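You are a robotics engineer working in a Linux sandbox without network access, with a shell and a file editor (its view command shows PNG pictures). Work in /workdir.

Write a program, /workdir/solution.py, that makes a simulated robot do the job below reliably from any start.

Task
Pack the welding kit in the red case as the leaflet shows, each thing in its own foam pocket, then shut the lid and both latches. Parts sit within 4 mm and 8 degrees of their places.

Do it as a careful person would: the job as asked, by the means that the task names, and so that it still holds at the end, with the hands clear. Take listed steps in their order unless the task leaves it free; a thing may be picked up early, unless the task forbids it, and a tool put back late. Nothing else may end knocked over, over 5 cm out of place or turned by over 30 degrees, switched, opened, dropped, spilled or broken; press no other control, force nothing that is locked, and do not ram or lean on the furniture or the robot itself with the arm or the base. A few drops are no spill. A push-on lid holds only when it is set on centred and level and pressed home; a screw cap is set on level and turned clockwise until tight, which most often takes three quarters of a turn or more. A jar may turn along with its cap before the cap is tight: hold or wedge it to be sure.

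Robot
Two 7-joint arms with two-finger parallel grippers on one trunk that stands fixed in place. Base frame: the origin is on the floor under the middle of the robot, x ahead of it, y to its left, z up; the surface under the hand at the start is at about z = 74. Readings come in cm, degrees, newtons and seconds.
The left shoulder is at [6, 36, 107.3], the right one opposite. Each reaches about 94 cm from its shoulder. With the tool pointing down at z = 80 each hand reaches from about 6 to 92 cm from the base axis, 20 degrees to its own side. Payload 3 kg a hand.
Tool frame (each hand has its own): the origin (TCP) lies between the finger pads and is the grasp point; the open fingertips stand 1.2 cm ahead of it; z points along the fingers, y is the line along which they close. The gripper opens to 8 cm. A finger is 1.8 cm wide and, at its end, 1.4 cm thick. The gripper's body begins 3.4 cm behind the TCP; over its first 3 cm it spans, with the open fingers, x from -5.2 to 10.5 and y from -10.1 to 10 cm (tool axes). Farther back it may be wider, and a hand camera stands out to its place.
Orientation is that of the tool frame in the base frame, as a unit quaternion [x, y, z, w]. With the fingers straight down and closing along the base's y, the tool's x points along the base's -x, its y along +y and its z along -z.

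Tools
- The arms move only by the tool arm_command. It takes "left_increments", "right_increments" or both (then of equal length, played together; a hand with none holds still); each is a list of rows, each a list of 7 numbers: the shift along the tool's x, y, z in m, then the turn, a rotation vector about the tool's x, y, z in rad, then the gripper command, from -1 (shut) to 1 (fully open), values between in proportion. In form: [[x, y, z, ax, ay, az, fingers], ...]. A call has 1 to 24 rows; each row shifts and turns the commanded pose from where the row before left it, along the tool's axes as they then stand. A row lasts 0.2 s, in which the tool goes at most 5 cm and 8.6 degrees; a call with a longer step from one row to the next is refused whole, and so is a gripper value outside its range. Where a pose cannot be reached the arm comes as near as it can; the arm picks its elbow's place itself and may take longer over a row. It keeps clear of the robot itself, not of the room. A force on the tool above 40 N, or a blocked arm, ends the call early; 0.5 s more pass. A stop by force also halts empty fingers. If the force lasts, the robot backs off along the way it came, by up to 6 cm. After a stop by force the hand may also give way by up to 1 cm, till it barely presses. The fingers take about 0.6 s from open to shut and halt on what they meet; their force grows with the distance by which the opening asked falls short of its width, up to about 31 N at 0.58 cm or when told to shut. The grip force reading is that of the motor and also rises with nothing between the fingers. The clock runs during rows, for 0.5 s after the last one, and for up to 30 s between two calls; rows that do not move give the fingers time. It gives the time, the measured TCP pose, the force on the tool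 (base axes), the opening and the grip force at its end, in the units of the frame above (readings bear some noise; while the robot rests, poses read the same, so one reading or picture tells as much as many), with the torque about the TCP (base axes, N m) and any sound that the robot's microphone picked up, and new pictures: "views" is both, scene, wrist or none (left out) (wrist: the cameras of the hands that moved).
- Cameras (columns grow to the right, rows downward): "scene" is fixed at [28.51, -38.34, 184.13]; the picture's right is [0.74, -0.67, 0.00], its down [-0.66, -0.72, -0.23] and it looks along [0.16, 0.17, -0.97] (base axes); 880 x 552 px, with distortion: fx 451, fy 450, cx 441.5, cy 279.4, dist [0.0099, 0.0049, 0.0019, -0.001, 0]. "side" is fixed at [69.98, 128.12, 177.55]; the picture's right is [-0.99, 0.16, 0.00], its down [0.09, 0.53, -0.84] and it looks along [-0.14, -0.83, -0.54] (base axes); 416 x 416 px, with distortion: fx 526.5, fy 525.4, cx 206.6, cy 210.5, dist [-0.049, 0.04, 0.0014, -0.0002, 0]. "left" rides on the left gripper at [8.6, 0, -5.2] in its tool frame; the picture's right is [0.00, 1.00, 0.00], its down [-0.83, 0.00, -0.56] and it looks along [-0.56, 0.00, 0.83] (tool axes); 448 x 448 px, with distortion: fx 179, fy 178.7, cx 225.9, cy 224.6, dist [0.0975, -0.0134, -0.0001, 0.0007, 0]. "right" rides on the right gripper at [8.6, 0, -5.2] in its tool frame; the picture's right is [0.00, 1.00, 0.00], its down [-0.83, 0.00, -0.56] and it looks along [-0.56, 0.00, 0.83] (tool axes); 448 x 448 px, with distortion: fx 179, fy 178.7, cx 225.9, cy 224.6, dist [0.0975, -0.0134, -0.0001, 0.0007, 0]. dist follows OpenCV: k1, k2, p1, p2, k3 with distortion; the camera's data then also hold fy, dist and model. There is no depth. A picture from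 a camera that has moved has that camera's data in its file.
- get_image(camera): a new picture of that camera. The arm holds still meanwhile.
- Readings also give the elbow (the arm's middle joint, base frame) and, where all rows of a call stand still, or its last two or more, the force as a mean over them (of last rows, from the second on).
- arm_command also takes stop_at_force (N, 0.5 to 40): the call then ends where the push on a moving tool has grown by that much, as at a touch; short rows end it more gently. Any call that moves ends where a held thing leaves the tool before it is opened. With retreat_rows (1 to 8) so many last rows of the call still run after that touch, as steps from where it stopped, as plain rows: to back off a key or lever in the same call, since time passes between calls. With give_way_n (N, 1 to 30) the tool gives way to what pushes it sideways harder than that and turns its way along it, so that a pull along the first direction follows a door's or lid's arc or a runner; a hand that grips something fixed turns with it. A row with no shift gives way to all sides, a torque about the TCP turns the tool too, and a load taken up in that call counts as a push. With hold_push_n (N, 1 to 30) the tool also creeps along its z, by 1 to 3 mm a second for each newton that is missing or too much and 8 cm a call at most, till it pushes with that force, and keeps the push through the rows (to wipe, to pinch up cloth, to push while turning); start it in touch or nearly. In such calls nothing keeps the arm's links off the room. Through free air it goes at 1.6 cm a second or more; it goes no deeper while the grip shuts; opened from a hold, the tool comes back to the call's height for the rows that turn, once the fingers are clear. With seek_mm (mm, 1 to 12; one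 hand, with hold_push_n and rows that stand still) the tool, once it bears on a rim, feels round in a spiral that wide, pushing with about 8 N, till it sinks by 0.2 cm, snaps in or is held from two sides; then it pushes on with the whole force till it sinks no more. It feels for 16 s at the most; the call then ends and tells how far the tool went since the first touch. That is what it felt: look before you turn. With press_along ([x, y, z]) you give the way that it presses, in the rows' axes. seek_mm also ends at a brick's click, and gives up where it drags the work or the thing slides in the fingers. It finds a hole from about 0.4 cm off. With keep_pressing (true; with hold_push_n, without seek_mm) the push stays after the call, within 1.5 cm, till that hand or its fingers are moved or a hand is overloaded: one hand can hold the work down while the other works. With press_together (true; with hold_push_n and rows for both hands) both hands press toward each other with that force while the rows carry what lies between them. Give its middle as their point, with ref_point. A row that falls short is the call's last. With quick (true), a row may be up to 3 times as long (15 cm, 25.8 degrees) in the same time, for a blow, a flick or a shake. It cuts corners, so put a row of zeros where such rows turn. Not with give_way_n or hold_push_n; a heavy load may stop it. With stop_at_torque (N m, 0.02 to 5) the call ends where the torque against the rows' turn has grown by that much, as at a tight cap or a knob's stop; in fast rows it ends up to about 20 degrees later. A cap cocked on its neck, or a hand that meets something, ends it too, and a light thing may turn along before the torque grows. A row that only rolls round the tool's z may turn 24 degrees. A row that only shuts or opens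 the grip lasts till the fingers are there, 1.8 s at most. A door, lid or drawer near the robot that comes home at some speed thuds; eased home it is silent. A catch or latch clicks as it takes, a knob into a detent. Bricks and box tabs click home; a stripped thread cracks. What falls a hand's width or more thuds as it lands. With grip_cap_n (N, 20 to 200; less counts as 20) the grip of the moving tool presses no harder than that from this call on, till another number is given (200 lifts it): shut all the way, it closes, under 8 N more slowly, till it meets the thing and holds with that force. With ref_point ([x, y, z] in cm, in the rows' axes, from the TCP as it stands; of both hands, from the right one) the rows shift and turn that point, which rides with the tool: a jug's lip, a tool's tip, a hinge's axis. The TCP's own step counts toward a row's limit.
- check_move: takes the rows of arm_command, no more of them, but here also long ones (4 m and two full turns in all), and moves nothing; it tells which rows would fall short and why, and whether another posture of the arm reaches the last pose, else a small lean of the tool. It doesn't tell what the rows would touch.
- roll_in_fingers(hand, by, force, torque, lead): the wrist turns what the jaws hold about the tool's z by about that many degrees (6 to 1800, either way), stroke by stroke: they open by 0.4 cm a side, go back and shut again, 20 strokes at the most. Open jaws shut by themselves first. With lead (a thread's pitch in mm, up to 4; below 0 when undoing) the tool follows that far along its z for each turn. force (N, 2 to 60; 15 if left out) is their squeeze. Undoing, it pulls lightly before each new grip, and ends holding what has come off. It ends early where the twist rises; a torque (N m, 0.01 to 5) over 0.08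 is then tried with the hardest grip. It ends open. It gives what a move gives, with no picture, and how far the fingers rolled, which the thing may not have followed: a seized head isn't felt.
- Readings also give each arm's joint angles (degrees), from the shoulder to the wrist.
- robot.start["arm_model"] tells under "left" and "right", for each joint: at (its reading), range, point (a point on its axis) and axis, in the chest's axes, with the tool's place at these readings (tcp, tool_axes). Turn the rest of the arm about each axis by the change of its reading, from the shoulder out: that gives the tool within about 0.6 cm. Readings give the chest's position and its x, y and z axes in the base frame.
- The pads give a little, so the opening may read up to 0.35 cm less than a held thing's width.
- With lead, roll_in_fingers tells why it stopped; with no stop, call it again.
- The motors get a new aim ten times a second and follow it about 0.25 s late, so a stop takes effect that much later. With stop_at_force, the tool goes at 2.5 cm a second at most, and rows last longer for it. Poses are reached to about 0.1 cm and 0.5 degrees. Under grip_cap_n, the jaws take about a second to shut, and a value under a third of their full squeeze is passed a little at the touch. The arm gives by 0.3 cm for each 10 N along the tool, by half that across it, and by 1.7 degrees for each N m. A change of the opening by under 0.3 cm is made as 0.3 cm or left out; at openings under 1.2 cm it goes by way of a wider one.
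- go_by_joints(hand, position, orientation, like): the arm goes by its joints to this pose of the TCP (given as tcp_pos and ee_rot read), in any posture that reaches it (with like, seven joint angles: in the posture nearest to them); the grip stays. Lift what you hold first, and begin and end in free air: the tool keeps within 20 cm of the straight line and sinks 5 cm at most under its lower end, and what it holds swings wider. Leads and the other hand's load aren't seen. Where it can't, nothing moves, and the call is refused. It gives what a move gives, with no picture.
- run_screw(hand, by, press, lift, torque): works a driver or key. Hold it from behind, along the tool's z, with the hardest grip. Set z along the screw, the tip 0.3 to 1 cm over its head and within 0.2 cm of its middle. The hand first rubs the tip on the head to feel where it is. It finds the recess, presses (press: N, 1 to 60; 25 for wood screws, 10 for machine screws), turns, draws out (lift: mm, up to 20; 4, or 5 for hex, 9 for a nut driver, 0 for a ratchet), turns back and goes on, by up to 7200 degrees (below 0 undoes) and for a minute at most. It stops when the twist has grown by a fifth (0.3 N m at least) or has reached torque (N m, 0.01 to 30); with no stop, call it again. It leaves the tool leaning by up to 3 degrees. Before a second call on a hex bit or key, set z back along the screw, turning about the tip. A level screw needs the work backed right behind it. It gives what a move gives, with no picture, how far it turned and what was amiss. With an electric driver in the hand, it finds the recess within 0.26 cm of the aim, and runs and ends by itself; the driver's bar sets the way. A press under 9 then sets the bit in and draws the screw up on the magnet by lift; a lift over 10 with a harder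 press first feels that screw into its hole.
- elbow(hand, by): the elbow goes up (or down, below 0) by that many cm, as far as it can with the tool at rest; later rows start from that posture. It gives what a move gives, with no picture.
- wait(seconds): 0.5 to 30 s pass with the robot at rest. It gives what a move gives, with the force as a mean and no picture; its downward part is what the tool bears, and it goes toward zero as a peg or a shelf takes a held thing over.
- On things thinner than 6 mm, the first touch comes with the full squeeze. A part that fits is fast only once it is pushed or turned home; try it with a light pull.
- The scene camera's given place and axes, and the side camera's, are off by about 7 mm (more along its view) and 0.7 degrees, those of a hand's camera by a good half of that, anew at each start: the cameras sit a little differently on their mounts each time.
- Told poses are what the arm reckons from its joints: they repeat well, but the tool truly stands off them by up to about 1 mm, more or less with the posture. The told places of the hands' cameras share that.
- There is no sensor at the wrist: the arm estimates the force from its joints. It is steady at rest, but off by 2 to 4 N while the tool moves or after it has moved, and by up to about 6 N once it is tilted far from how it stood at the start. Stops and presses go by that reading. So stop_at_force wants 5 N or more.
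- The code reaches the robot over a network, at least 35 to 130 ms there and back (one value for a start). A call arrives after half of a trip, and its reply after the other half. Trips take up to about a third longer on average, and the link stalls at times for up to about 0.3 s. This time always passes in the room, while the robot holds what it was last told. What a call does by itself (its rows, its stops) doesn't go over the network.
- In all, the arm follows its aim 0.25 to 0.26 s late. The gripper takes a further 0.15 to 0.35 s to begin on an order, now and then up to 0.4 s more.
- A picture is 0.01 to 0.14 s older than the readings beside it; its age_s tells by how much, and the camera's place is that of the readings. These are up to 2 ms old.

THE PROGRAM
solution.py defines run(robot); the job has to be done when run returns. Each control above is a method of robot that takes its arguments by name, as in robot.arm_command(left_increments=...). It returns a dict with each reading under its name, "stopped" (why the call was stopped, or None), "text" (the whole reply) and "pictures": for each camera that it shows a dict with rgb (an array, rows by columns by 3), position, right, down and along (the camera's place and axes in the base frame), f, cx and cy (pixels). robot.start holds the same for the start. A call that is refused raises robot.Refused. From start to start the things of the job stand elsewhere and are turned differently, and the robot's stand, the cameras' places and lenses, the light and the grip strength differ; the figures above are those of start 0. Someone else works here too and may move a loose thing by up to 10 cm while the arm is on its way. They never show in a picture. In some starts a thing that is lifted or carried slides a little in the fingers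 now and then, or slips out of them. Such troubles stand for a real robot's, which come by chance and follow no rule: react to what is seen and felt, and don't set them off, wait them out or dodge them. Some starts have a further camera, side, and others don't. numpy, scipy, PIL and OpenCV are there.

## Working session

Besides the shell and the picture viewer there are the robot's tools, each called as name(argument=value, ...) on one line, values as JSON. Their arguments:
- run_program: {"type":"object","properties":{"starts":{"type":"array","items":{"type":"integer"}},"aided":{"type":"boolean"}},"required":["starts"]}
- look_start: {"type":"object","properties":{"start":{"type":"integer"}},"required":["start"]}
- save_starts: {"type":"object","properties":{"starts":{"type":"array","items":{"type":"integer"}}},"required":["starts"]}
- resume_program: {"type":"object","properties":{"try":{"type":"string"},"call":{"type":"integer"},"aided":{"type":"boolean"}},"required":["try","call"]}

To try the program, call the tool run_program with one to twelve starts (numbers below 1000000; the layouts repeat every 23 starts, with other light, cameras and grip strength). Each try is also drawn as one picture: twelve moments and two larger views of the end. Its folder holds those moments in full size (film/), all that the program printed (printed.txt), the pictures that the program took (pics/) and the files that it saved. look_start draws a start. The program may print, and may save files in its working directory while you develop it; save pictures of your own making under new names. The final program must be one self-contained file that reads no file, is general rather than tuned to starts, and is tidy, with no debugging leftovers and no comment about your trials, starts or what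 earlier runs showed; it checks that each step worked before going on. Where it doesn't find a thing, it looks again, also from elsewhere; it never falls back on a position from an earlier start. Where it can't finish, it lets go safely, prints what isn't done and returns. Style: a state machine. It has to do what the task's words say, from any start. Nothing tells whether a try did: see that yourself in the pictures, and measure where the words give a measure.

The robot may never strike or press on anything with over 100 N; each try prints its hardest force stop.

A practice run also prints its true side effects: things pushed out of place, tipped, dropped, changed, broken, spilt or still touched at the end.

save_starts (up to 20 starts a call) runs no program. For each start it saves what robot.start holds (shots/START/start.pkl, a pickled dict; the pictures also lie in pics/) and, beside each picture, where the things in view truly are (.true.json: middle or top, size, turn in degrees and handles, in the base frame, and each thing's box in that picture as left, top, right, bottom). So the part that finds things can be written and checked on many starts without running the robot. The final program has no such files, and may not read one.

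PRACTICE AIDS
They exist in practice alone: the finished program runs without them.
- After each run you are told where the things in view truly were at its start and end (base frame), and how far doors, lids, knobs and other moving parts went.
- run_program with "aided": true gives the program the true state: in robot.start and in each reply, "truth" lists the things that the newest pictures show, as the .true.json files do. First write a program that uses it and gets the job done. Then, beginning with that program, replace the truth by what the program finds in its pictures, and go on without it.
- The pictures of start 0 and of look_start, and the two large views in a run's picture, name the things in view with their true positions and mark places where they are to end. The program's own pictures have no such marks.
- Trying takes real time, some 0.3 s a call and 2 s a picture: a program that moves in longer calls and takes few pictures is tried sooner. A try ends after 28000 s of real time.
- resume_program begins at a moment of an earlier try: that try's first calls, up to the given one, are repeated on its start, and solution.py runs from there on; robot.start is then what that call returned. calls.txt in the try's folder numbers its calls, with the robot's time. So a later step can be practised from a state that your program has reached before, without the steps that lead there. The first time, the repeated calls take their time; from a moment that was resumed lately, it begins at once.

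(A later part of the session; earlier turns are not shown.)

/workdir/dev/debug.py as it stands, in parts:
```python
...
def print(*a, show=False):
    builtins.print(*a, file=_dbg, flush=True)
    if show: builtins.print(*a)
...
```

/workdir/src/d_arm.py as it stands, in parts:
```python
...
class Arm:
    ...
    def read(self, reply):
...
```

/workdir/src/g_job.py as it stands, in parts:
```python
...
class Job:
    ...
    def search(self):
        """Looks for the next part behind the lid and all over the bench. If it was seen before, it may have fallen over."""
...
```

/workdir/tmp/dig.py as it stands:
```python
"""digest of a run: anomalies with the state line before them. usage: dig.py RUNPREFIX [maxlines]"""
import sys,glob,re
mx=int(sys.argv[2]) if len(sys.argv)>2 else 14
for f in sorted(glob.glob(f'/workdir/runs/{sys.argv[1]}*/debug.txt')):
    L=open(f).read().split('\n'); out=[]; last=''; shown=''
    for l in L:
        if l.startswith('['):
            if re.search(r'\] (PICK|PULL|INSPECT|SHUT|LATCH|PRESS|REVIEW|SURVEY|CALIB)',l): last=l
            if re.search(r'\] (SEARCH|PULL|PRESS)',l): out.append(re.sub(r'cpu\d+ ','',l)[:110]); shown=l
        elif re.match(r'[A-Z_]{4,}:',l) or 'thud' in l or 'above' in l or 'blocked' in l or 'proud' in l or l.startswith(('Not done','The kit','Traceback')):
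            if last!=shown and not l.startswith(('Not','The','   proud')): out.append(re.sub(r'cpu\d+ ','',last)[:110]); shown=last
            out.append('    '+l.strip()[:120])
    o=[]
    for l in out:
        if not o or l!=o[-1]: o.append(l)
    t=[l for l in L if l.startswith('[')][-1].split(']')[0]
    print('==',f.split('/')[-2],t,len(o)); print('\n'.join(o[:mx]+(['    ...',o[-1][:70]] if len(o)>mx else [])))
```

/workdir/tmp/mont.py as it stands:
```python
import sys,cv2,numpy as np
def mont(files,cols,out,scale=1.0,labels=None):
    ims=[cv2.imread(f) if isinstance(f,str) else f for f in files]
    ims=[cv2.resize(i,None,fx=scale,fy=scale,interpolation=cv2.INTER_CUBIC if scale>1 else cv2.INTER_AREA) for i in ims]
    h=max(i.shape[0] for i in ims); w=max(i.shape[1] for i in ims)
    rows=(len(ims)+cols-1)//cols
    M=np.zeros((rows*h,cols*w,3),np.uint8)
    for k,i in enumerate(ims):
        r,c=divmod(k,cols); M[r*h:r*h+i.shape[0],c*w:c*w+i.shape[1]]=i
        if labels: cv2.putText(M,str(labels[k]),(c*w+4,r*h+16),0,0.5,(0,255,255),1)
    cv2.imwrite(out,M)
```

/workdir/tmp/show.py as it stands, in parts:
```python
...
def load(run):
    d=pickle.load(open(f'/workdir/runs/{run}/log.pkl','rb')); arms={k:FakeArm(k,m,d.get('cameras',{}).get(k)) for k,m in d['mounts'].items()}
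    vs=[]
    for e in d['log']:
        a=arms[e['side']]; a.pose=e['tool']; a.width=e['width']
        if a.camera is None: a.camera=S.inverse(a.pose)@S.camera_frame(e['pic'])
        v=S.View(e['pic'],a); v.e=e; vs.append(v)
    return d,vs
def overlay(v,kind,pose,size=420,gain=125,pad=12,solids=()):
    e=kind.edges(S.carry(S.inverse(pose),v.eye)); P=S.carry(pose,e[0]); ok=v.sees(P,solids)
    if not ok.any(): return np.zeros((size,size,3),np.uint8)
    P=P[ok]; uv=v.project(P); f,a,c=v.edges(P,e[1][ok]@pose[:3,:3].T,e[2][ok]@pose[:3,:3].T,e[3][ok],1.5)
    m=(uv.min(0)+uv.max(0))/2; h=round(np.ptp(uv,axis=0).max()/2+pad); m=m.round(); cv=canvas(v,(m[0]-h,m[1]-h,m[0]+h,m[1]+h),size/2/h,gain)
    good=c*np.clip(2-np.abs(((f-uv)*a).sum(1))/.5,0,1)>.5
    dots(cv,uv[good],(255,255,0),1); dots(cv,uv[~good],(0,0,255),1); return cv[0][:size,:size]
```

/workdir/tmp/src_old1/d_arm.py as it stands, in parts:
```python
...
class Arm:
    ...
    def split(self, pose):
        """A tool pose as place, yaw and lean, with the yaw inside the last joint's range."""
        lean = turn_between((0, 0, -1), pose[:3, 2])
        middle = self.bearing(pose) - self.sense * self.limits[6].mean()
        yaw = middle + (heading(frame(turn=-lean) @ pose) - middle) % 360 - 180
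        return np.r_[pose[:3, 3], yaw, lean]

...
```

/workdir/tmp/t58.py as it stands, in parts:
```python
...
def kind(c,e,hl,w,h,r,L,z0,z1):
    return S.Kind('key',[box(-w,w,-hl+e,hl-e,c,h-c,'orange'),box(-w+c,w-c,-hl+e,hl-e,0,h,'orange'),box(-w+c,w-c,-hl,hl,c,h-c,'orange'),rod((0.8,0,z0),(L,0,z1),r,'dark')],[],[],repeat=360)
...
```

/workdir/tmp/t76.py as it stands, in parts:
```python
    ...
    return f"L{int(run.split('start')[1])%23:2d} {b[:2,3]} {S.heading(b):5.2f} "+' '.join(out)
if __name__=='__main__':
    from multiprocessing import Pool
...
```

```bash
cd /workdir; python tmp/dig.py 027 8 | cut -c1-200
```

```text
== 027_start46 [1683s cpu224 call853 7
[1107s call585] PRESS 
    proud 0.6099999999999852
[1348s call697] PICK key [ 21.2 -28.3] right yaw-81 slant15 skew0 open2.8 lid105.0 direct 
    INSERT: the key has slipped out of the fingers
[1602s call816] PRESS 
    proud 0.05999590000023147
    The kit is packed, the lid shut and both latches closed.
== 027_start47 [1435s cpu139 call724 7
[1286s call661] PRESS 
    proud 0.0799959000002275
[1314s call674] PRESS 
    proud -0.030000000000001137
[1346s call687] PRESS 
    proud 0.0799959000002275
    The kit is packed, the lid shut and both latches closed.
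== 027_start49 [2054s cpu244 call1016 5
[1659s call850] PRESS 
    proud 0.6399999999999864
[1827s call918] PRESS 
    proud 0.6499999999999915
    The kit is packed, the lid shut and both latches closed.
== 027_start51 [1374s cpu143 call705 1
    The kit is packed, the lid shut and both latches closed.
== 027_start53 [2421s cpu1170 call823 31
[1089s call533] PULL marker [34.4 -9.3] right yaw149 slant52 skew0 open0.0 lid12.0  [-4.12 -5.66  0.  ]
[1135s call543] PULL marker [34.5 -9.3] right yaw149 slant52 skew0 open0.0 lid12.0  [-4.12 -5.66  0.  ]
[1182s call553] PULL marker [34.5 -9.3] right yaw149 slant52 skew0 open0.0 lid12.0  [-4.13 -5.65  0.  ]
[1228s call563] PULL marker [34.5 -9.3] right yaw149 slant52 skew0 open0.0 lid12.0  [-4.12 -5.66  0.  ]
[1274s call573] PULL marker [34.5 -9.3] right yaw149 slant52 skew0 open0.0 lid12.0  [-4.13 -5.66  0.  ]
[1320s call583] PULL marker [34.5 -9.3] right yaw149 slant52 skew0 open0.0 lid12.0  [-4.12 -5.66  0.  ]
[1365s call593] PULL marker [34.5 -9.3] right yaw149 slant52 skew0 open0.0 lid12.0  [-4.12 -5.66  0.  ]
[1412s call603] PULL marker [34.5 -9.3] right yaw149 slant52 skew0 open0.0 lid12.0  [-4.12 -5.66  0.  ]
    ...
    Not done: pack the marker, pack the stand foot, pack the stand foo
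== 027_start56 [2000s cpu395 call929 11
[928s call460] PICK tape measure [ 21.3 -33.5] right yaw27 slant0 skew0 open6.1 lid105.0  
    PICK: the tape measure has slipped out of the fingers
[1062s call500] PICK tape measure [ 21.3 -33.5] right yaw27 slant0 skew0 open6.1 lid105.0  
    SET_DOWN: the tape measure has slipped out of the fingers
[1286s call586] PICK marker [ 28.4 -16.3] right yaw-14 slant28 skew20 open3.6 lid12.0  
    PICK: the marker has slipped out of the fingers
[1669s call770] PICK stand foot [-15.3  31.1] left yaw-14 slant0 skew0 open3.2 lid105.0 direct 
    INSERT: the stand foot has slipped out of the fingers
    ...
    The kit is packed, the lid shut and both latches closed.
== 027_start58 [1509s cpu216 call787 4
[897s call469] PICK tape measure [-17.6 -15.9] left yaw-21 slant0 skew0 open6.1 lid105.0 direct 
    INSERT: the tape measure does not go in
    SET_DOWN: the tape measure has slipped out of the fingers
    The kit is packed, the lid shut and both latches closed.
== 027_start59 [934s cpu224 call421 26
[375s call163] SEARCH 
[333s call142] PICK welder [  7.9 -36.4] right yaw-86 slant0 skew0 open7.4 lid105.0 direct 
    SEARCH: it found no way there; nothing moved
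[415s call189] SEARCH 
[333s call142] PICK welder [  7.9 -36.4] right yaw-86 slant0 skew0 open7.4 lid105.0 direct 
    CHOOSE: the small cup die cannot be reached
[602s call282] SEARCH 
[776s call356] PICK stand foot [27.7  0.9] right yaw-121 slant40 skew0 open3.2 lid12.0  
    ...
    Not done: pack the small cup die, pack the medium cup die, pack th
== 027_start60 [2152s cpu240 call1104 8
[343s call163] PICK stand foot [28.2 16.9] right yaw-172 slant28 skew58 open7.1 lid12.0  
    PICK: the fingers closed to 0.0 cm on the stand foot
[664s call311] PICK medium cup die [ 4.7 35.8] left yaw-0 slant0 skew0 open5.0 lid105.0 direct 
    INSERT: the medium cup die does not go in
[854s call425] SEARCH 
[1665s call861] PICK stand foot [30.3 17.3] left yaw-165 slant52 skew58 open6.8 lid12.0  
    SET_DOWN: the stand foot has slipped out of the fingers
    The kit is packed, the lid shut and both latches closed.
== 027_start61 [1451s cpu149 call749 3
[386s call183] PICK medium cup die [ 7.5 35.8] left yaw-0 slant0 skew0 open5.0 lid105.0 direct 
    PICK: the medium cup die has slipped out of the fingers
    The kit is packed, the lid shut and both latches closed.
== 027_start65 [2067s cpu235 call985 4
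[1177s call561] PICK marker [ 24.1 -11.8] right yaw153 slant28 skew58 open7.5 lid12.0  
    PICK: the fingers closed to 0.0 cm on the marker
[1243s call593] SEARCH 
    The kit is packed, the lid shut and both latches closed.
== 027_start66 [1602s cpu177 call833 15
[1444s call753] PRESS 
    proud 0.05999590000023147
[1557s call801] LATCH 
    LATCH: it found no way there; nothing moved
[1570s call809] LATCH 
    LATCH: it found no way there; nothing moved
[1579s call815] LATCH 
    LATCH: it found no way there; nothing moved
    ...
    Not done: close a latch
```

```bash
cd /workdir; for s in 61 46 49; do echo == $s; grep -A14 "PICK stand foot.*direct" runs/027_start$s/debug.txt | grep -v "hover\|last\|case\|CHOOSE\|INSPECT\|inspect\|^--" | sed 's/arm_command.*row/row/; s/(.* hand).*//; s/cpu[0-9]* //' | cut -c1-150 | head -42; done; grep -A24 REVIEW runs/027_start61/debug.txt | sed -n '16,22p'
```

```text
== 61
[1077s call561] PICK stand foot [-0.3 37.3] left yaw86 slant0 skew0 open3.2 lid105.0 direct 
   #118 load 0.46 n52 d[-0.    0.03 -0.05] r[-0.  -0.  -0.1]
[1089s call568] INSERT 
   #119 load 0.44 n52 d[-0. -0. -0.] r[ 0. -0.  0.]
      call589 row's line, as far along as the tool got
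   down d[-0.04  0.01 -0.  ] r[ 0.  -0.1 -0.1] F[-1.4 -3.7  0.5] w1.97 q[ 48.  58.   2.  74.  -2.  49. -40.] (True, np.float64(0.0))
[1129s call591] CHECK 
   #120 check 0.63 n54 d[-0.02  0.05 -0.21] r[-2.6 -0.9  0.7] z74.99 t3
[1140s call598] PICK stand foot [ 8.5 28.1] left yaw37 slant8 skew0 open3.2 lid105.0 direct 
   #123 load 0.96 n50 d[0.04 0.02 0.02] r[-0.   0.   0.3]
[1152s call605] INSERT 
   #124 load 0.92 n50 d[ 0.  0. -0.] r[-0. -0. -0.]
   down d[0.04 0.03 0.29] r[-0.1 -0.1 -0.3] F[-0.9 -1.1 -1.7] w1.97 q[ 53.  50.   1.  85.  -7.  51. -32.] (False, np.float64(0.4))
[1184s call623] CHECK 
   #125 check 1.00 n55 d[ 0.    0.   -0.12] r[0.3 0.3 0.1] z75.08 t0
== 46
[1057s call556] PICK stand foot [11.7 38.4] left yaw-45 slant0 skew0 open3.2 lid105.0 direct 
   #120 load 0.45 n52 d[-0.    0.   -0.02] r[-0.  -0.   0.3]
[1070s call563] INSERT 
   #121 load 0.48 n52 d[-0. -0. -0.] r[ 0. -0. -0.]
      call579 row's line, as far along as the tool got
   down d[ 0.03  0.03 -0.05] r[ 0.2  0.1 -0.2] F[-0.1  2.1  0. ] w1.98 q[ 59.  63.   2.  63.  -2.  54. -30.] (True, np.float64(0.0))
[1102s call581] CHECK 
   #122 check 0.45 n58 d[-0.    0.    0.26] r[ 1.8 -0.1 -0.2] z75.49 t2
   #123 check 0.47 n56 d[-0.    0.    0.22] r[ 1.  -0.3 -0.3] z75.45 t1
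[1107s call585] PRESS 
      call589 row's line, as far along as the tool got
   proud 0.6099999999999852
[1239s call633] PICK stand foot [ -2. -26.] right yaw-15 slant0 skew0 open3.2 lid105.0 direct 
   #136 load 0.88 n23 d[ 0.   -0.03  0.01] r[-0.   0.  -0.4]
[1251s call640] INSERT 
   #137 load 0.88 n23 d[0. 0. 0.] r[-0.  0.  0.]
      call653 row's line, as far along as the tool got
   down d[ 0.   -0.05 -0.01] r[0.2 0.1 0.1] F[-0.7 -0.5  1.2] w1.98 q[  6.  17.   2. 156.  -2.   8. -80.] (True, np.float64(0.0))
[1276s call655] CHECK 
   #138 check 0.99 n56 d[-0.   -0.   -0.08] r[-0.9 -0.1  0.4] z75.13 t1
[1290s call663] PICK stand foot [12.  24.4] left yaw-30 slant0 skew0 open3.2 lid105.0 direct 
   #141 load 0.92 n44 d[0.02 0.02 0.06] r[-0.   0.   0.1]
[1307s call673] INSERT 
   #142 load 0.89 n44 d[ 0.01 -0.    0.  ] r[0. 0. 0.]
   down d[-0.03 -0.    0.52] r[ 0.2  0.1 -0.2] F[ 1.5  2.8 -2.4] w1.98 q[ 62.  50.   2.  86.  -2.  44. -26.] (False, np.float64(0.5))
[1334s call689] CHECK 
   #143 check 1.00 n56 d[-0.03 -0.02 -0.1 ] r[ 0.6 -0.8 -0.3] z75.11 t1
[1348s call697] PICK key [ 21.2 -28.3] right yaw-81 slant15 skew0 open2.8 lid105.0 direct 
== 49
[1357s call685] PICK stand foot [ 2. 28.] left yaw45 slant0 skew0 open3.2 lid105.0 direct 
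   #128 load 0.96 n52 d[0.03 0.   0.  ] r[0.1 0.  0.4]
[1368s call692] INSERT 
   #129 load 0.95 n52 d[ 0.01 -0.   -0.  ] r[ 0.  0. -0.]
      call712 row's line, as far along as the tool got
   down d[ 0.05 -0.03  0.67] r[-0.  -0.1  0. ] F[ 0.6 -0.1 -0.1] w1.96 q[ 48.  57.   1.  74.  -1.  49. -41.] (True, np.float64(0.0))
   #130 load 0.67 n52 d[ 0. -0.  0.] r[-0.  0. -0.]
   #130 load 0.95 n52 d[-0.03 -0.01  0.1 ] r[-0.   2.8 -0.1]
[1407s call715] INSERT 
   #131 load 0.95 n52 d[ 0.  0. -0.] r[-0.  0.  0.]
      call720 row's line, as far along as the tool got
[1441s call736] PICK stand foot [-9.7 44.2] left yaw17 slant0 skew0 open3.2 lid105.0 direct 
   #137 load 0.88 n43 d[0.02 0.01 0.06] r[-0.   0.   0.1]
[1453s call743] INSERT 
   #138 load 0.88 n43 d[ 0.   -0.01  0.  ] r[0. 0. 0.]
   down d[0.   0.   0.35] r[-0.1  0.1  0.1] F[ 0.4 -0.1  0.7] w1.96 q[ 50.  46.   2.  95.  -2.  40. -37.] (False, np.float64(0.4))
[1482s call760] CHECK 
   #139 check 1.00 n56 d[ 0.   -0.   -0.07] r[0.4 0.5 0. ] z75.11 t1
[1789s call895] PICK stand foot [ -2.2 -26.1] right yaw15 slant0 skew0 open3.2 lid105.0 direct 
   #165 load 0.78 n34 d[0.01 0.02 0.03] r[-0.  0.  0.]
[1800s call902] INSERT 
   #166 load 0.80 n33 d[ 0.  0. -0.] r[-0.  0.  0.]
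      call912 row's line, as far along as the tool got
   down d[ 0.06 -0.04  0.37] r[0.4 0.  0.3] F[ 0.1  0.7 -0.4] w1.96 q[ 17.  27.   1. 134.  -0.  20. -72.] (True, np.float64(0.0))
[1821s call914] CHECK 
   #167 check 0.84 n57 d[0.03 0.01 0.43] r[1.2 0.9 0.3] z75.62 t1
   #168 check 0.91 n54 d[0.03 0.   0.33] r[1.3 1.7 0.3] z75.51 t2
[1827s call918] PRESS 
      call922 row's line, as far along as the tool got
   proud 0.6499999999999915
[1949s call963] PICK stand foot [ -2.  -26.1] right yaw15 slant0 skew0 open3.2 lid105.0 direct 
   #181 load 0.90 n33 d[0.01 0.02 0.02] r[-0.   0.   0.2]
[1960s call970] INSERT 
   #182 load 0.84 n33 d[ 0. -0. -0.] r[0. 0. 0.]
      call981 row's line, as far along as the tool got
   down d[ 0.05 -0.03  0.04] r[-0.  -0.1  0.1] F[ 0.5 -1.5  2. ] w1.96 q[ 17.  27.   1. 134.  -1.  19. -71.] (True, np.float64(0.0))
[1983s call983] CHECK 
   #183 check 0.98 n56 d[ 0.03 -0.   -0.04] r[-0.8  1.4  0.1] z75.14 t2
[1984s call984] REVIEW 
   #186 check 0.90 n302 d[ 0.02 -0.03 -0.03] r[ 0.3 -0.6 -0.1] z74.55 t1
   #139 check 0.88 n156 d[-0.    0.02  0.02] r[0.6 0.2 0.1] z75.50 t1
   #139 check 0.59 n93 d[ 0.07  0.08 -0.22] r[-1.3  2.6 -2.8] z74.95 t3
   #139 check 0.91 n84 d[ 0.02  0.06 -0.02] r[-0.4  0.7  0. ] z75.15 t1
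   #139 check 0.59 n150 d[-0.06  0.06 -0.13] r[ 3.8 -0.5 -0.9] z75.31 t4
[1400s cpu148 call730] SHUT 
   #140 case 0.58 n688 d[-0.01  0.02  0.  ] r[-0. -0. -0.] z76.18 t0
   gap -0.1121173631847796
```

```bash
cd /workdir/tmp; cat > t78.py <<'E'
from show import *
import sys
def sheet(run,idx,kind,size=280,pad=25):
    d,vs=load(run); ims=[]
    for i in idx:
        n=[n for n in d['notes'] if n[0]==i and n[3]==kind.name]
        if not n: ims.append(np.zeros((size,size,3),np.uint8)); continue
        im=overlay(vs[i],kind,n[-1][2],size,pad=pad).copy(); cv2.putText(im,f"{i} {n[-1][1]}",(3,15),0,.5,(0,255,255),1); ims.append(im)
    return np.hstack(ims)
if __name__=='__main__':
    cv2.imwrite('o.png',np.vstack([sheet('027_start61',range(116,121),S.FOOT),sheet('027_start46',range(118,123),S.FOOT),sheet('027_start49',(129,130,131,166,167),S.FOOT)]))
E
python t78.py; cd ..; grep -B7 "PICK stand foot.*direct" runs/027_start61/debug.txt | head -8| cut -c1-150;  grep -A3 "PICK stand foot.*direct" runs/027_start61/debug.txt | head -3 | cut -c1-150;  grep -B3 -A2 "PICK stand foot.*direct" runs/027_start46/debug.txt | head -6 | cut -c1-150
```

```text
   down d[ 0.02 -0.    0.31] r[-0.  -0.1 -0.1] F[ 1.3 -2.2 -0.5] w1.42 q[ 30.  28.   0. 132.  -0.  21.  30.] (False, np.float64(0.30000000000000004))
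[1065s cpu127 call554] CHECK 
   #115 check 0.93 n46 d[ 0.03 -0.01 -0.11] r[ 0.1  1.2 -0.1] z75.38 t1
[1066s cpu127 call555] CHOOSE 
[1066s cpu127 call555] INSPECT stand foot [-0. 38.] left yaw90 slant0 skew0 open3.2 lid105.0 direct 
   #116 inspect 0.53 n42 d[-0.26 -0.73 -0.  ] r[-0.  -0.  -4.3] z74.00 t0
[1077s cpu128 call561] CHOOSE woodenblo(-10,39,0) standfoot(8,28,37) key(28,-11,34) standfoot(0,37,86)
[1077s cpu129 call561] PICK stand foot [-0.3 37.3] left yaw86 slant0 skew0 open3.2 lid105.0 direct 
[1077s cpu129 call561] PICK stand foot [-0.3 37.3] left yaw86 slant0 skew0 open3.2 lid105.0 direct 
   #117 hover 0.54 n106 d[ 0.01 -0.09 -0.02] r[-0.  -0.   0.2] z73.98 t0
   #117 last 0.56 n64 d[ 0.01  0.   -0.  ] r[-0.  -0.  -0.1] z73.98 t0
[1045s cpu114 call550] INSPECT stand foot [12. 38.] left yaw-45 slant0 skew0 open3.2 lid105.0 direct 
   #118 inspect 0.52 n45 d[-0.31  0.37 -0.  ] r[-0. -0. -0.] z74.00 t0
[1057s cpu114 call556] CHOOSE woodenblo(-10,39,0) standfoot(12,24,150) key(21,-28,10) standfoot(12,38,135)
[1057s cpu115 call556] PICK stand foot [11.7 38.4] left yaw-45 slant0 skew0 open3.2 lid105.0 direct 
   #119 hover 0.49 n107 d[-0.2   0.2  -0.04] r[ 0.  -0.  -0.1] z73.95 t0
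   #119 last 0.49 n64 d[-0.04  0.03 -0.  ] r[ 0. -0.  0.] z73.95 t0
```

View /workdir/tmp/o.png

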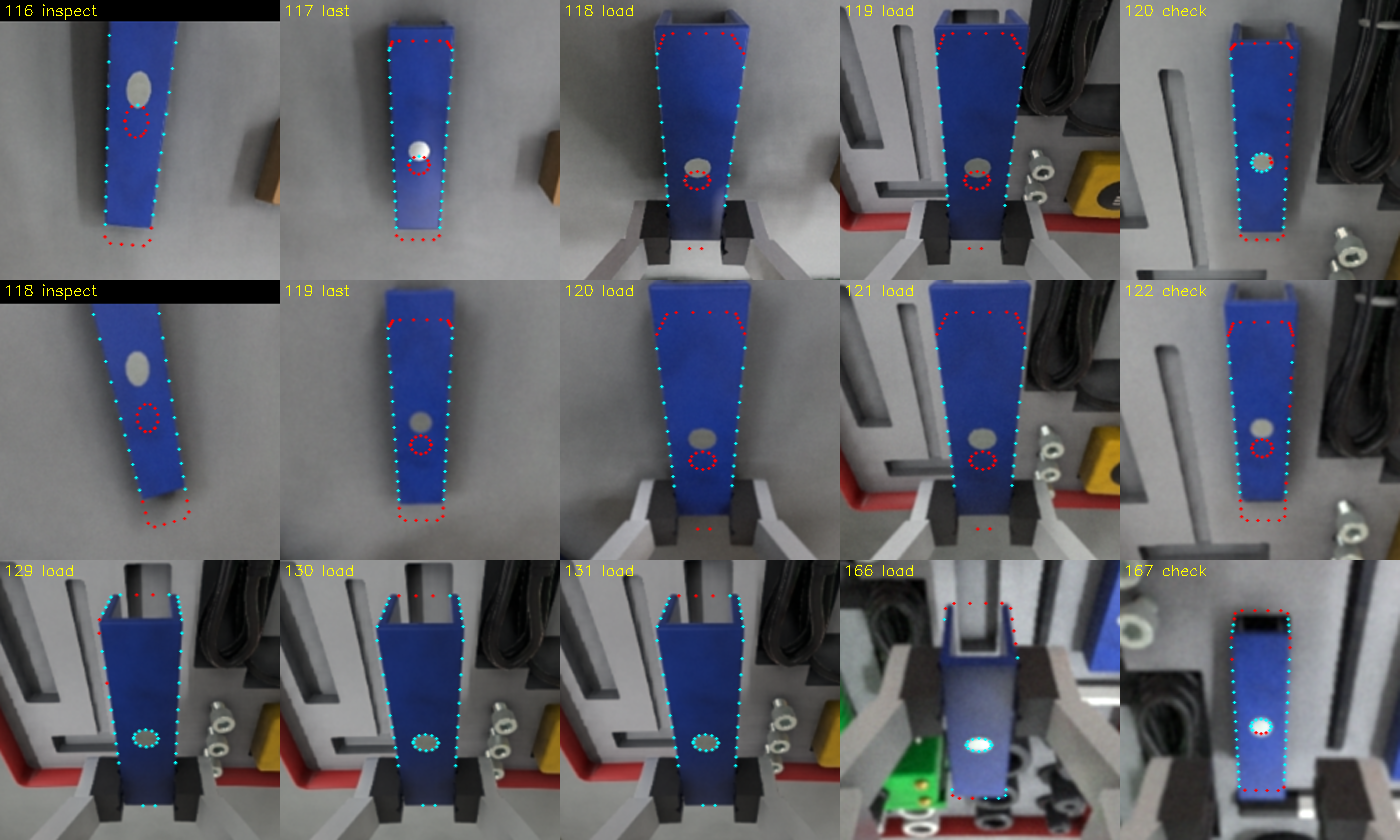

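```bash
cd /workdir; awk '/^\[12[0-9][0-9]s/,/^\[16[0-9][0-9]s/' runs/027_start56/debug.txt | sed 's/arm_command.*row/row/; s/(.* hand).*//; s/cpu[0-9]* //' | grep -v "CHOOSE $" | cut -c1-150 | head -48; grep -A20 REVIEW runs/027_start56/debug.txt | sed -n '16,17p'; cd tmp; python - <<'E'
from show import *
import glob,re,collections
A=collections.defaultdict(list)
for r in sorted(glob.glob('/workdir/runs/02[467]*')):
    L=open(r+'/debug.txt').read().split('\n'); kind=None
    for i,l in enumerate(L):
        m=re.search(r'\] (?:PICK|INSPECT) ([a-z ]+) \[',l)
        if m: kind=m.group(1).replace('small ','').replace('medium ','').replace('large ','')
        if '] CHECK' in l and 'check' in L[i+1]: A[kind,'check'].append(float(L[i+1].split()[2]))
        if ' inspect ' in l: A[kind,'inspect'].append(float(l.split()[2]))
        if ' hover ' in l: A[kind,'hover'].append(float(l.split()[2]))
for k in sorted(A,key=lambda k:k[::-1]): print(k,len(A[k]),np.percentile(A[k],[0,3,10,25,50]).round(2))
E
```

```text
[1202s call545] INSERT 
   #126 load 0.59 n68 d[ 0.  0. -0.] r[-0.  0. -0.]
   #126 case 0.99 n116 d[-0.02  0.04  0.03] r[ 0.  -0.   0.1] z76.19 t0
   down d[-0.    0.01  0.55] r[ 0.1 -0.1 -0. ] F[2.2 0.1 1.2] w4.96 q[ 12.  34.  -0. 118.   1.  28.  11.] (False, np.float64(0.6000000000000001))
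[1236s call565] CHECK 
   #127 check 0.91 n67 d[-0.01  0.01 -0.09] r[-0.1  1.1  0.1] z74.89 t1
   #128 case 1.00 n138 d[-0.06 -0.01  0.  ] r[-0.  -0.  -0.3] z76.19 t0
[1277s call581] INSPECT marker [ 28.4 -16.3] right yaw165 slant28 skew20 open3.6 lid12.0  
   #129 inspect 0.75 n62 d[ 0.01 -0.04  0.  ] r[ 0.  -0.   0.6] z74.01 t0
[1286s call586] CHOOSE woodenblo(-11,38,0) standfoot(-15,31,166) key(26,-8,40) marker(28,-16,-124) standfoot(20,34,165)
[1286s call586] PICK marker [ 28.4 -16.3] right yaw-14 slant28 skew20 open3.6 lid12.0  
   #130 hover 0.67 n122 d[ 0. -0. -0.] r[ 0.   0.  -0.2] z74.01 t0
   #130 last 0.62 n60 d[ 0.01 -0.03 -0.  ] r[-0.   0.  -0.5] z74.01 t0
   #131 load 0.61 n32 d[ 0.08  0.06 -0.  ] r[-0.  -0.  -0.3]
      call594 row 8 
PICK: the marker has slipped out of the fingers
[1310s call594] RECOVER 
[1312s call595] TRACE 
   #139 guess 0.86 n302 d[-1.7   1.21 -3.06] r[  5.1   7.9 -97.8] z73.94 t8
   #139 traced 0.83 n409 d[-1.72  1.06 -3.03] r[ -1.7   1.3 -97.9] z73.97 t2
[1368s call618] CHOOSE woodenblo(-11,38,0) standfoot(-15,31,166) key(26,-8,40) standfoot(20,34,165) marker(25,-14,-98)
[1368s call618] INSPECT marker [ 24.6 -14.2] right yaw172 slant15 skew0 open2.7 lid12.0  
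   #140 inspect 0.90 n44 d[ 0.01  0.02 -0.  ] r[-0. -0. -0.] z74.02 t0
[1381s call620] CHOOSE woodenblo(-11,38,0) standfoot(-15,31,166) key(26,-8,40) standfoot(20,34,165) marker(25,-14,-98)
[1381s call620] PICK marker [ 24.6 -14.1] right yaw172 slant15 skew0 open2.7 lid12.0  
   #141 hover 0.82 n106 d[ 0.   -0.01 -0.03] r[-0.  -0.  -0.2] z73.99 t0
   #141 last 0.76 n62 d[ 0.01 -0.01 -0.  ] r[-0.  -0.  -0.1] z73.99 t0
   #142 load 0.50 n36 d[-0.    0.03 -0.02] r[-0.  0.  0.]
[1394s call627] SET_DOWN 
   #143 load 0.75 n36 d[ 0. -0.  0.] r[0. 0. 0.]
      call643 row's line, as far along as the tool got
   set d[-0.08 -0.03 -0.07] r[-0.2 -0.   0.2] F[1.  0.4 1.8] w1.39 q[-4. 47. -0. 94. -1. 54. -3.] ()
[1430s call645] CHOOSE woodenblo(-11,38,0) standfoot(-15,31,166) key(26,-8,40) standfoot(20,34,165) marker(12,-32,90)
[1430s call645] INSPECT key [25.7 -7.7] right yaw165 slant22 skew35 open4.6 lid12.0  
   #144 inspect 0.90 n92 d[-0.05 -0.24 -0.  ] r[ 0. -0.  4.] z73.99 t0
[1440s call649] CHOOSE woodenblo(-11,38,0) standfoot(-15,31,166) key(26,-8,44) standfoot(20,34,165) marker(12,-32,90)
[1440s call649] PICK key [25.7 -7.9] right yaw154 slant28 skew20 open3.7 lid12.0  
   #145 hover 0.73 n188 d[ 0.02 -0.04 -0.02] r[ 0. -0.  0.] z73.97 t0
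   #145 last 0.81 n96 d[-0.   -0.01  0.  ] r[ 0.  -0.  -0.1] z73.97 t0
   #146 load 0.84 n70 d[-0.21 -0.03 -0.  ] r[ 0. -0.  1.]
[1456s call658] SET_DOWN 
   #147 load 0.55 n70 d[-0.01  0.01 -0.  ] r[ 0. -0. -0.]
   #147 load 0.93 n70 d[ 0.01  0.02 -0.02] r[-0.  -1.3 -0.8]
[1486s call675] SET_DOWN 
   #148 load 0.94 n70 d[0.   0.01 0.  ] r[-0.  0.  0.]
   set d[ 0.04 -0.    0.04] r[-0.6  0.3 -0.2] F[0.  0.9 6.2] w1.53 q[  0.  25.  -4. 138. -52.  36. -30.] ()
[1504s call683] CHOOSE woodenblo(-11,38,0) standfoot(-15,31,166) standfoot(20,34,165) marker(12,-32,90) key(-8,-36,-15)
[1533s call692] INSPECT marker [ 12. -32.] right yaw-0 slant0 skew0 open2.7 lid105.0 direct 
   #187 check 0.91 n164 d[-0.01 -0.04 -0.04] r[-1.4  0.6  0. ] z74.53 t2
   #187 check 0.83 n205 d[-0.03 -0.03 -0.05] r[-0.8  0.6  0. ] z74.52 t1
('bolt', 'check') 82 [0.45 0.53 0.66 0.76 0.84]
('coupler', 'check') 56 [0.8  0.87 0.92 0.94 0.97]
('cup die', 'check') 87 [0.57 0.64 0.69 0.72 0.79]
('key', 'check') 22 [0.85 0.86 0.89 0.92 0.94]
('marker', 'check') 24 [0.59 0.65 0.78 0.86 0.88]
('nose die', 'check') 86 [0.77 0.79 0.79 0.84 0.92]
('stand foot', 'check') 51 [0.45 0.72 0.89 0.98 1.  ]
('tape measure', 'check') 26 [0.88 0.88 0.89 0.9  0.92]
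('welder', 'check') 31 [0.75 0.77 0.81 0.82 0.85]
('bolt', 'hover') 95 [0.32 0.55 0.63 0.65 0.72]
('coupler', 'hover') 64 [0.51 0.86 0.91 0.93 0.95]
('cup die', 'hover') 105 [0.41 0.73 0.77 0.82 0.86]
('key', 'hover') 40 [0.55 0.61 0.71 0.78 0.82]
('marker', 'hover') 73 [0.38 0.45 0.46 0.47 0.67]
('nose die', 'hover') 93 [0.64 0.75 0.78 0.83 0.88]
('stand foot', 'hover') 90 [0.49 0.53 0.8  0.91 0.94]
('tape measure', 'hover') 35 [0.76 0.77 0.77 0.78 0.81]
('welder', 'hover') 33 [0.47 0.49 0.74 0.76 0.78]
('bolt', 'inspect') 108 [0.12 0.22 0.4  0.87 0.91]
('coupler', 'inspect') 68 [0.   0.   0.86 0.89 0.94]
('cup die', 'inspect') 108 [0.   0.71 0.93 0.98 1.  ]
('key', 'inspect') 42 [0.   0.15 0.66 0.74 0.81]
('marker', 'inspect') 81 [0.   0.14 0.49 0.72 0.75]
('nose die', 'inspect') 92 [0.61 0.65 0.79 0.91 0.98]
('stand foot', 'inspect') 94 [0.   0.   0.8  0.98 1.  ]
('tape measure', 'inspect') 35 [0.8  0.83 0.87 0.9  0.92]
('welder', 'inspect') 37 [0.   0.18 0.54 0.77 0.81]
```

```bash
cd /workdir; awk '/^\[1533s/,/^\[16[0-9][0-9]s/' runs/027_start56/debug.txt | sed 's/arm_command.*row/row/; s/(.* hand).*//; s/cpu[0-9]* //' | grep -v "CHOOSE $" | cut -c1-150 | head -16; cd tmp; python - <<'E'
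from t78 import *
cv2.imwrite('o.png',np.vstack([sheet('027_start56',(129,139,140,141,143),S.MARKER),sheet('027_start56',(149,150,151,152,153),S.MARKER)]))
E
```

```text
[1533s call692] INSPECT marker [ 12. -32.] right yaw-0 slant0 skew0 open2.7 lid105.0 direct 
   #149 inspect 0.88 n44 d[-0.12 -0.01 -0.  ] r[-0.   0.   0.1] z74.02 t0
[1546s call700] PICK marker [ 11.9 -32. ] right yaw0 slant0 skew0 open2.7 lid105.0 direct 
   #150 hover 0.85 n106 d[ 0.02 -0.   -0.03] r[0. 0. 0.] z73.99 t0
   #150 last 0.86 n62 d[ 0. -0. -0.] r[ 0.  0. -0.] z73.99 t0
   #151 load 0.60 n38 d[ 0.    0.04 -0.02] r[-0.   0.  -0.3]
[1558s call707] INSERT 
   #152 load 0.62 n38 d[ 0. -0.  0.] r[0. 0. 0.]
   #152 case 0.99 n241 d[ 0.16 -0.05 -0.02] r[-0.   0.   0.3] z76.17 t0
   down d[-0.01  0.03  0.38] r[ 0. -0.  0.] F[0.9 1.4 1.3] w1.39 q[  29.   28.    1.  132.   -1.   20. -149.] (False, np.float64(0.30000000000000004))
[1592s call728] CHECK 
   #153 check 0.78 n57 d[-0.01  0.04 -0.  ] r[-0.2 -0.1  0.4] z75.47 t0
[1592s call729] INSPECT stand foot [20. 34.] left yaw-15 slant0 skew0 open3.2 lid105.0 direct 
   #154 inspect 1.00 n50 d[ 0.   -0.01 -0.  ] r[-0.   0.   0.3] z74.00 t0
[1608s call736] PICK stand foot [20. 34.] left yaw-15 slant0 skew0 open3.2 lid105.0 direct 
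```

View /workdir/tmp/o.png

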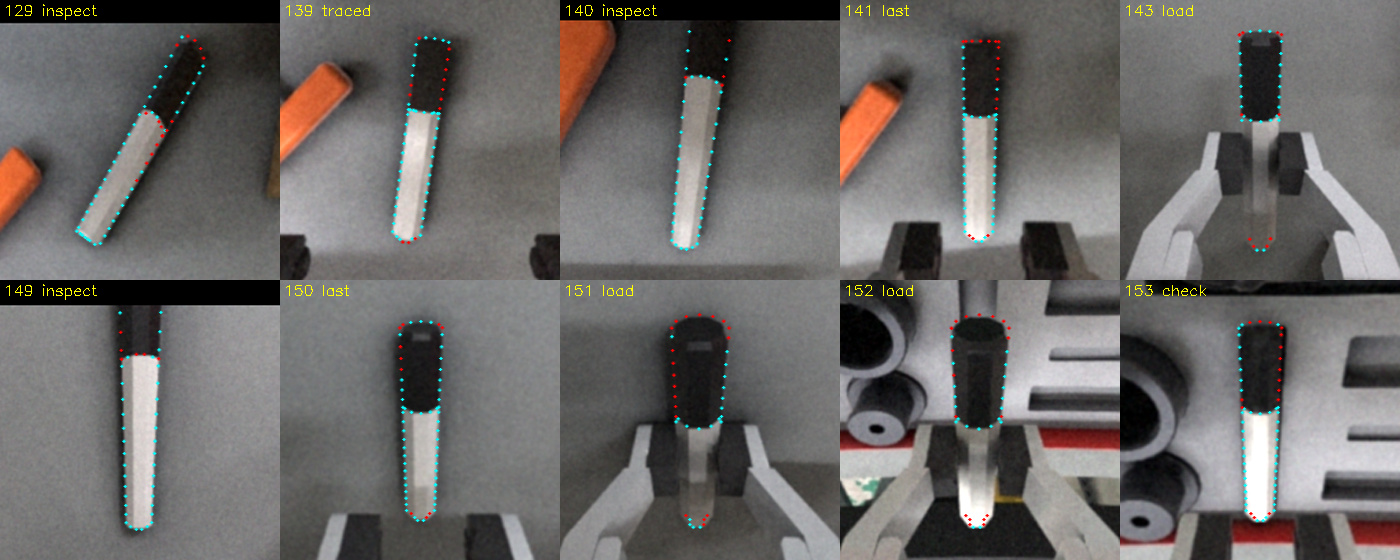

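```bash
cd /workdir; f() { sed 's/arm_command.*row /row /; s/(.* hand).*//; s/cpu[0-9]* //' | grep -v "CHOOSE $" | cut -c1-170; }; awk '/^\[10[6-9][0-9]s/,/^\[1182s/' runs/027_start53/debug.txt | f | head -16; echo; tail -n 8 runs/027_start53/debug.txt | f;  echo == 59; awk '/^\[37[0-9]s/,0' runs/027_start59/debug.txt | f | grep -v "load\|hover\|last\|case\|no look" | head -44; echo == 66; awk '/SHUT/,0' runs/027_start66/debug.txt | f | head -14
```

```text
[1078s call527] INSPECT marker [34.5 -9.3] right yaw149 slant52 skew0 open0.0 lid12.0  [-4.14 -5.65  0.  ]
   #113 inspect 0.69 n61 d[-0.05  0.02 -0.  ] r[0.  0.  0.2] z73.99 t0
[1089s call533] CHOOSE woodenblo(-11,39,0) standfoot(10,49,103) standfoot(13,27,162) marker(34,-9,-16) key(16,36,15)
[1089s call533] PULL marker [34.4 -9.3] right yaw149 slant52 skew0 open0.0 lid12.0  [-4.12 -5.66  0.  ]
   #114 hover 0.47 n110 d[ 0.03  0.01 -0.05] r[0. 0. 0.] z73.94 t0
   #114 last 0.21 n49 d[ 0.1  -0.03 -0.  ] r[-0.   0.   2.8] z73.94 t0
[1127s call538] INSPECT marker [34.4 -9.3] right yaw149 slant52 skew0 open0.0 lid12.0  [-4.12 -5.66  0.  ]
   #115 inspect 0.72 n61 d[ 0.02  0.02 -0.  ] r[0. 0. 0.] z73.99 t0
[1135s call543] CHOOSE woodenblo(-11,39,0) standfoot(10,49,103) standfoot(13,27,162) marker(34,-9,-16) key(16,36,15)
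[1135s call543] PULL marker [34.5 -9.3] right yaw149 slant52 skew0 open0.0 lid12.0  [-4.12 -5.66  0.  ]
   #116 hover 0.48 n111 d[ 0.02  0.   -0.04] r[ 0.  0. -0.] z73.95 t0
   #116 last 0.23 n50 d[-0.07  0.02 -0.  ] r[-0.  0. -0.] z73.95 t0
[1173s call548] INSPECT marker [34.5 -9.3] right yaw149 slant52 skew0 open0.0 lid12.0  [-4.12 -5.66  0.  ]
   #117 inspect 0.76 n61 d[-0.   -0.01 -0.  ] r[ 0.   0.  -0.1] z73.99 t0
[1182s call553] CHOOSE woodenblo(-11,39,0) standfoot(10,49,103) standfoot(13,27,162) marker(34,-9,-16) key(16,36,15)

[2413s call818] INSPECT marker [34.5 -9.3] right yaw149 slant52 skew0 open0.0 lid12.0  [-4.12 -5.66  0.  ]
   #171 inspect 0.73 n61 d[ 0.    0.04 -0.  ] r[0. 0. 0.] z73.94 t0
[2421s call823] CHOOSE woodenblo(-11,39,0) standfoot(10,49,103) standfoot(13,27,162) marker(34,-9,-16) key(16,36,15)
[2421s call823] PULL marker [34.5 -9.2] right yaw149 slant52 skew0 open0.0 lid12.0  [-4.12 -5.66  0.  ]
   #172 hover 0.46 n111 d[-0.   -0.01  0.  ] r[0. 0. 0.] z73.94 t0
   #172 last 0.17 n50 d[-0.01 -0.03  0.  ] r[ 0.  -0.   0.8] z73.94 t0
Not done: pack the marker, pack the stand foot, pack the stand foot, pack the key, shut the lid, close a latch, close a latch
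mounts [(array([0.08, 0.47, 0.57]), array([ 0.04, -0.31, -0.07])), (array([-0.09,  0.45,  0.18]), array([ 0.27, -0.65,  0.23]))]
== 59
[374s call162] CHECK 
   #44 check 0.88 n137 d[0.   0.   0.02] r[ 0.1 -0.3  0.1] z74.58 t0
[375s call163] SEARCH 
SEARCH: it found no way there; nothing moved
[404s call182] RECOVER 
[415s call189] CHOOSE woodenblo(-10,39,0) tapemeasu(-4,-25,-102) standfoot(6,27,49) key(20,-28,-1) marker(26,-15,-162) coupler(21,34) coupler(20,23) mediumcup(-14,25) sma
[415s call189] SEARCH 
[561s call268] CHOOSE woodenblo(-10,39,0) tapemeasu(-4,-25,-102) standfoot(6,27,49) key(20,-28,-1) marker(26,-15,-162) coupler(21,34) coupler(20,23) mediumcup(-14,25) sma
CHOOSE: the small cup die cannot be reached
[561s call268] RECOVER 
[584s call269] TRACE 
[602s call282] CHOOSE woodenblo(-10,39,0) tapemeasu(-4,-25,-102) standfoot(6,27,49) key(20,-28,-1) marker(26,-15,-162) coupler(21,34) coupler(20,23) mediumcup(-14,25) sma
[602s call282] SEARCH 
[692s call318] CHOOSE woodenblo(-10,39,0) tapemeasu(-4,-25,-102) standfoot(6,27,49) key(20,-28,-1) marker(26,-15,-162) coupler(21,34) coupler(20,23) mediumcup(-14,25) sma
[692s call318] INSPECT marker [ 26.  -14.7] right yaw-24 slant28 skew48 open5.8 lid12.0  
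   #78 inspect 0.76 n57 d[-0.03  0.04 -0.  ] r[0.  0.  0.7] z73.99 t0
[712s call324] CHOOSE woodenblo(-10,39,0) tapemeasu(-4,-25,-102) standfoot(6,27,49) key(20,-28,-1) marker(26,-15,-161) coupler(21,34) coupler(20,23) mediumcup(-14,25) sma
[712s call324] PICK marker [ 25.9 -14.7] right yaw144 slant40 skew35 open4.5 lid12.0  
[728s call332] SET_DOWN 
   set d[ 0.05 -0.04 -0.09] r[ 0.2  0.  -0.2] F[0.1 0.9 1.7] w1.4 q[ -33.   35.    2.  122. -123.   23.  -32.] ()
[759s call350] CHOOSE woodenblo(-10,39,0) tapemeasu(-4,-25,-102) standfoot(6,27,49) key(20,-28,-1) coupler(21,34) coupler(20,23) mediumcup(-14,25) smallnose(-17,3) largec
[759s call350] INSPECT stand foot [27.6  0.9] right yaw-141 slant34 skew20 open4.1 lid12.0  
   #82 inspect 1.00 n54 d[ 0.1  -0.03 -0.  ] r[-0.   0.   0.2] z73.96 t0
[776s call356] CHOOSE woodenblo(-10,39,0) tapemeasu(-4,-25,-102) standfoot(6,27,49) key(20,-28,-1) coupler(21,34) coupler(20,23) mediumcup(-14,25) smallnose(-17,3) largec
[776s call356] PICK stand foot [27.7  0.9] right yaw-121 slant40 skew0 open3.2 lid12.0  
[807s call370] SET_DOWN 
   set d[ 0.08  0.03 -0.06] r[0.1 0.2 0.1] F[-0.4 -0.1  3.2] w1.98 q[26. 51.  5. 91. 50. 51. 53.] ()
[843s call387] CHOOSE woodenblo(-10,39,0) tapemeasu(-4,-25,-102) standfoot(6,27,49) key(20,-28,-1) coupler(21,34) coupler(20,23) mediumcup(-14,25) smallnose(-17,3) largec
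CHOOSE: the small cup die cannot be reached
[843s call387] RECOVER 
[858s call388] TRACE 
[880s call402] CHOOSE woodenblo(-10,39,0) tapemeasu(-4,-25,-102) standfoot(6,27,49) key(20,-28,-1) coupler(21,34) coupler(20,23) mediumcup(-14,25) smallnose(-17,3) largec
[880s call402] PICK medium nose die [29.4 18.5] right yaw-145 slant40 skew0 open3.6 lid12.0  
PICK: the fingers closed to 3.07 cm on the medium nose die
[908s call414] RECOVER 
[910s call415] CHOOSE woodenblo(-10,39,0) tapemeasu(-4,-25,-102) standfoot(6,27,49) key(20,-28,-1) coupler(21,34) coupler(20,23) mediumcup(-14,25) smallnose(-17,3) largec
[910s call415] INSPECT medium nose die [29.4 18.5] right yaw-145 slant40 skew0 open3.6 lid12.0  
INSPECT: no camera gets a view of that place
[910s call415] RECOVER 
[914s call416] CHOOSE woodenblo(-10,39,0) tapemeasu(-4,-25,-102) standfoot(6,27,49) key(20,-28,-1) coupler(21,34) coupler(20,23) mediumcup(-14,25) smallnose(-17,3) largec
[914s call416] INSPECT medium nose die [29.4 18.5] right yaw-145 slant40 skew0 open3.6 lid12.0  
INSPECT: no camera gets a view of that place
[914s call416] RECOVER 
[918s call417] CHOOSE woodenblo(-10,39,0) tapemeasu(-4,-25,-102) standfoot(6,27,49) key(20,-28,-1) coupler(21,34) coupler(20,23) mediumcup(-14,25) smallnose(-17,3) largec
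== 66
[1484s call774] SHUT 
   #140 case 0.69 n773 d[ 0.05 -0.03  0.  ] r[-0.   0.  -0.1] z76.18 t0
      call789 row 15 
   gap -0.08260160887103041
[1526s call791] LATCH 
      call799 arm_command ['heard: click'] None
[1557s call801] LATCH 
LATCH: it found no way there; nothing moved
[1566s call807] RECOVER 
[1570s call809] LATCH 
LATCH: it found no way there; nothing moved
[1575s call813] RECOVER 
[1579s call815] LATCH 
LATCH: it found no way there; nothing moved
```

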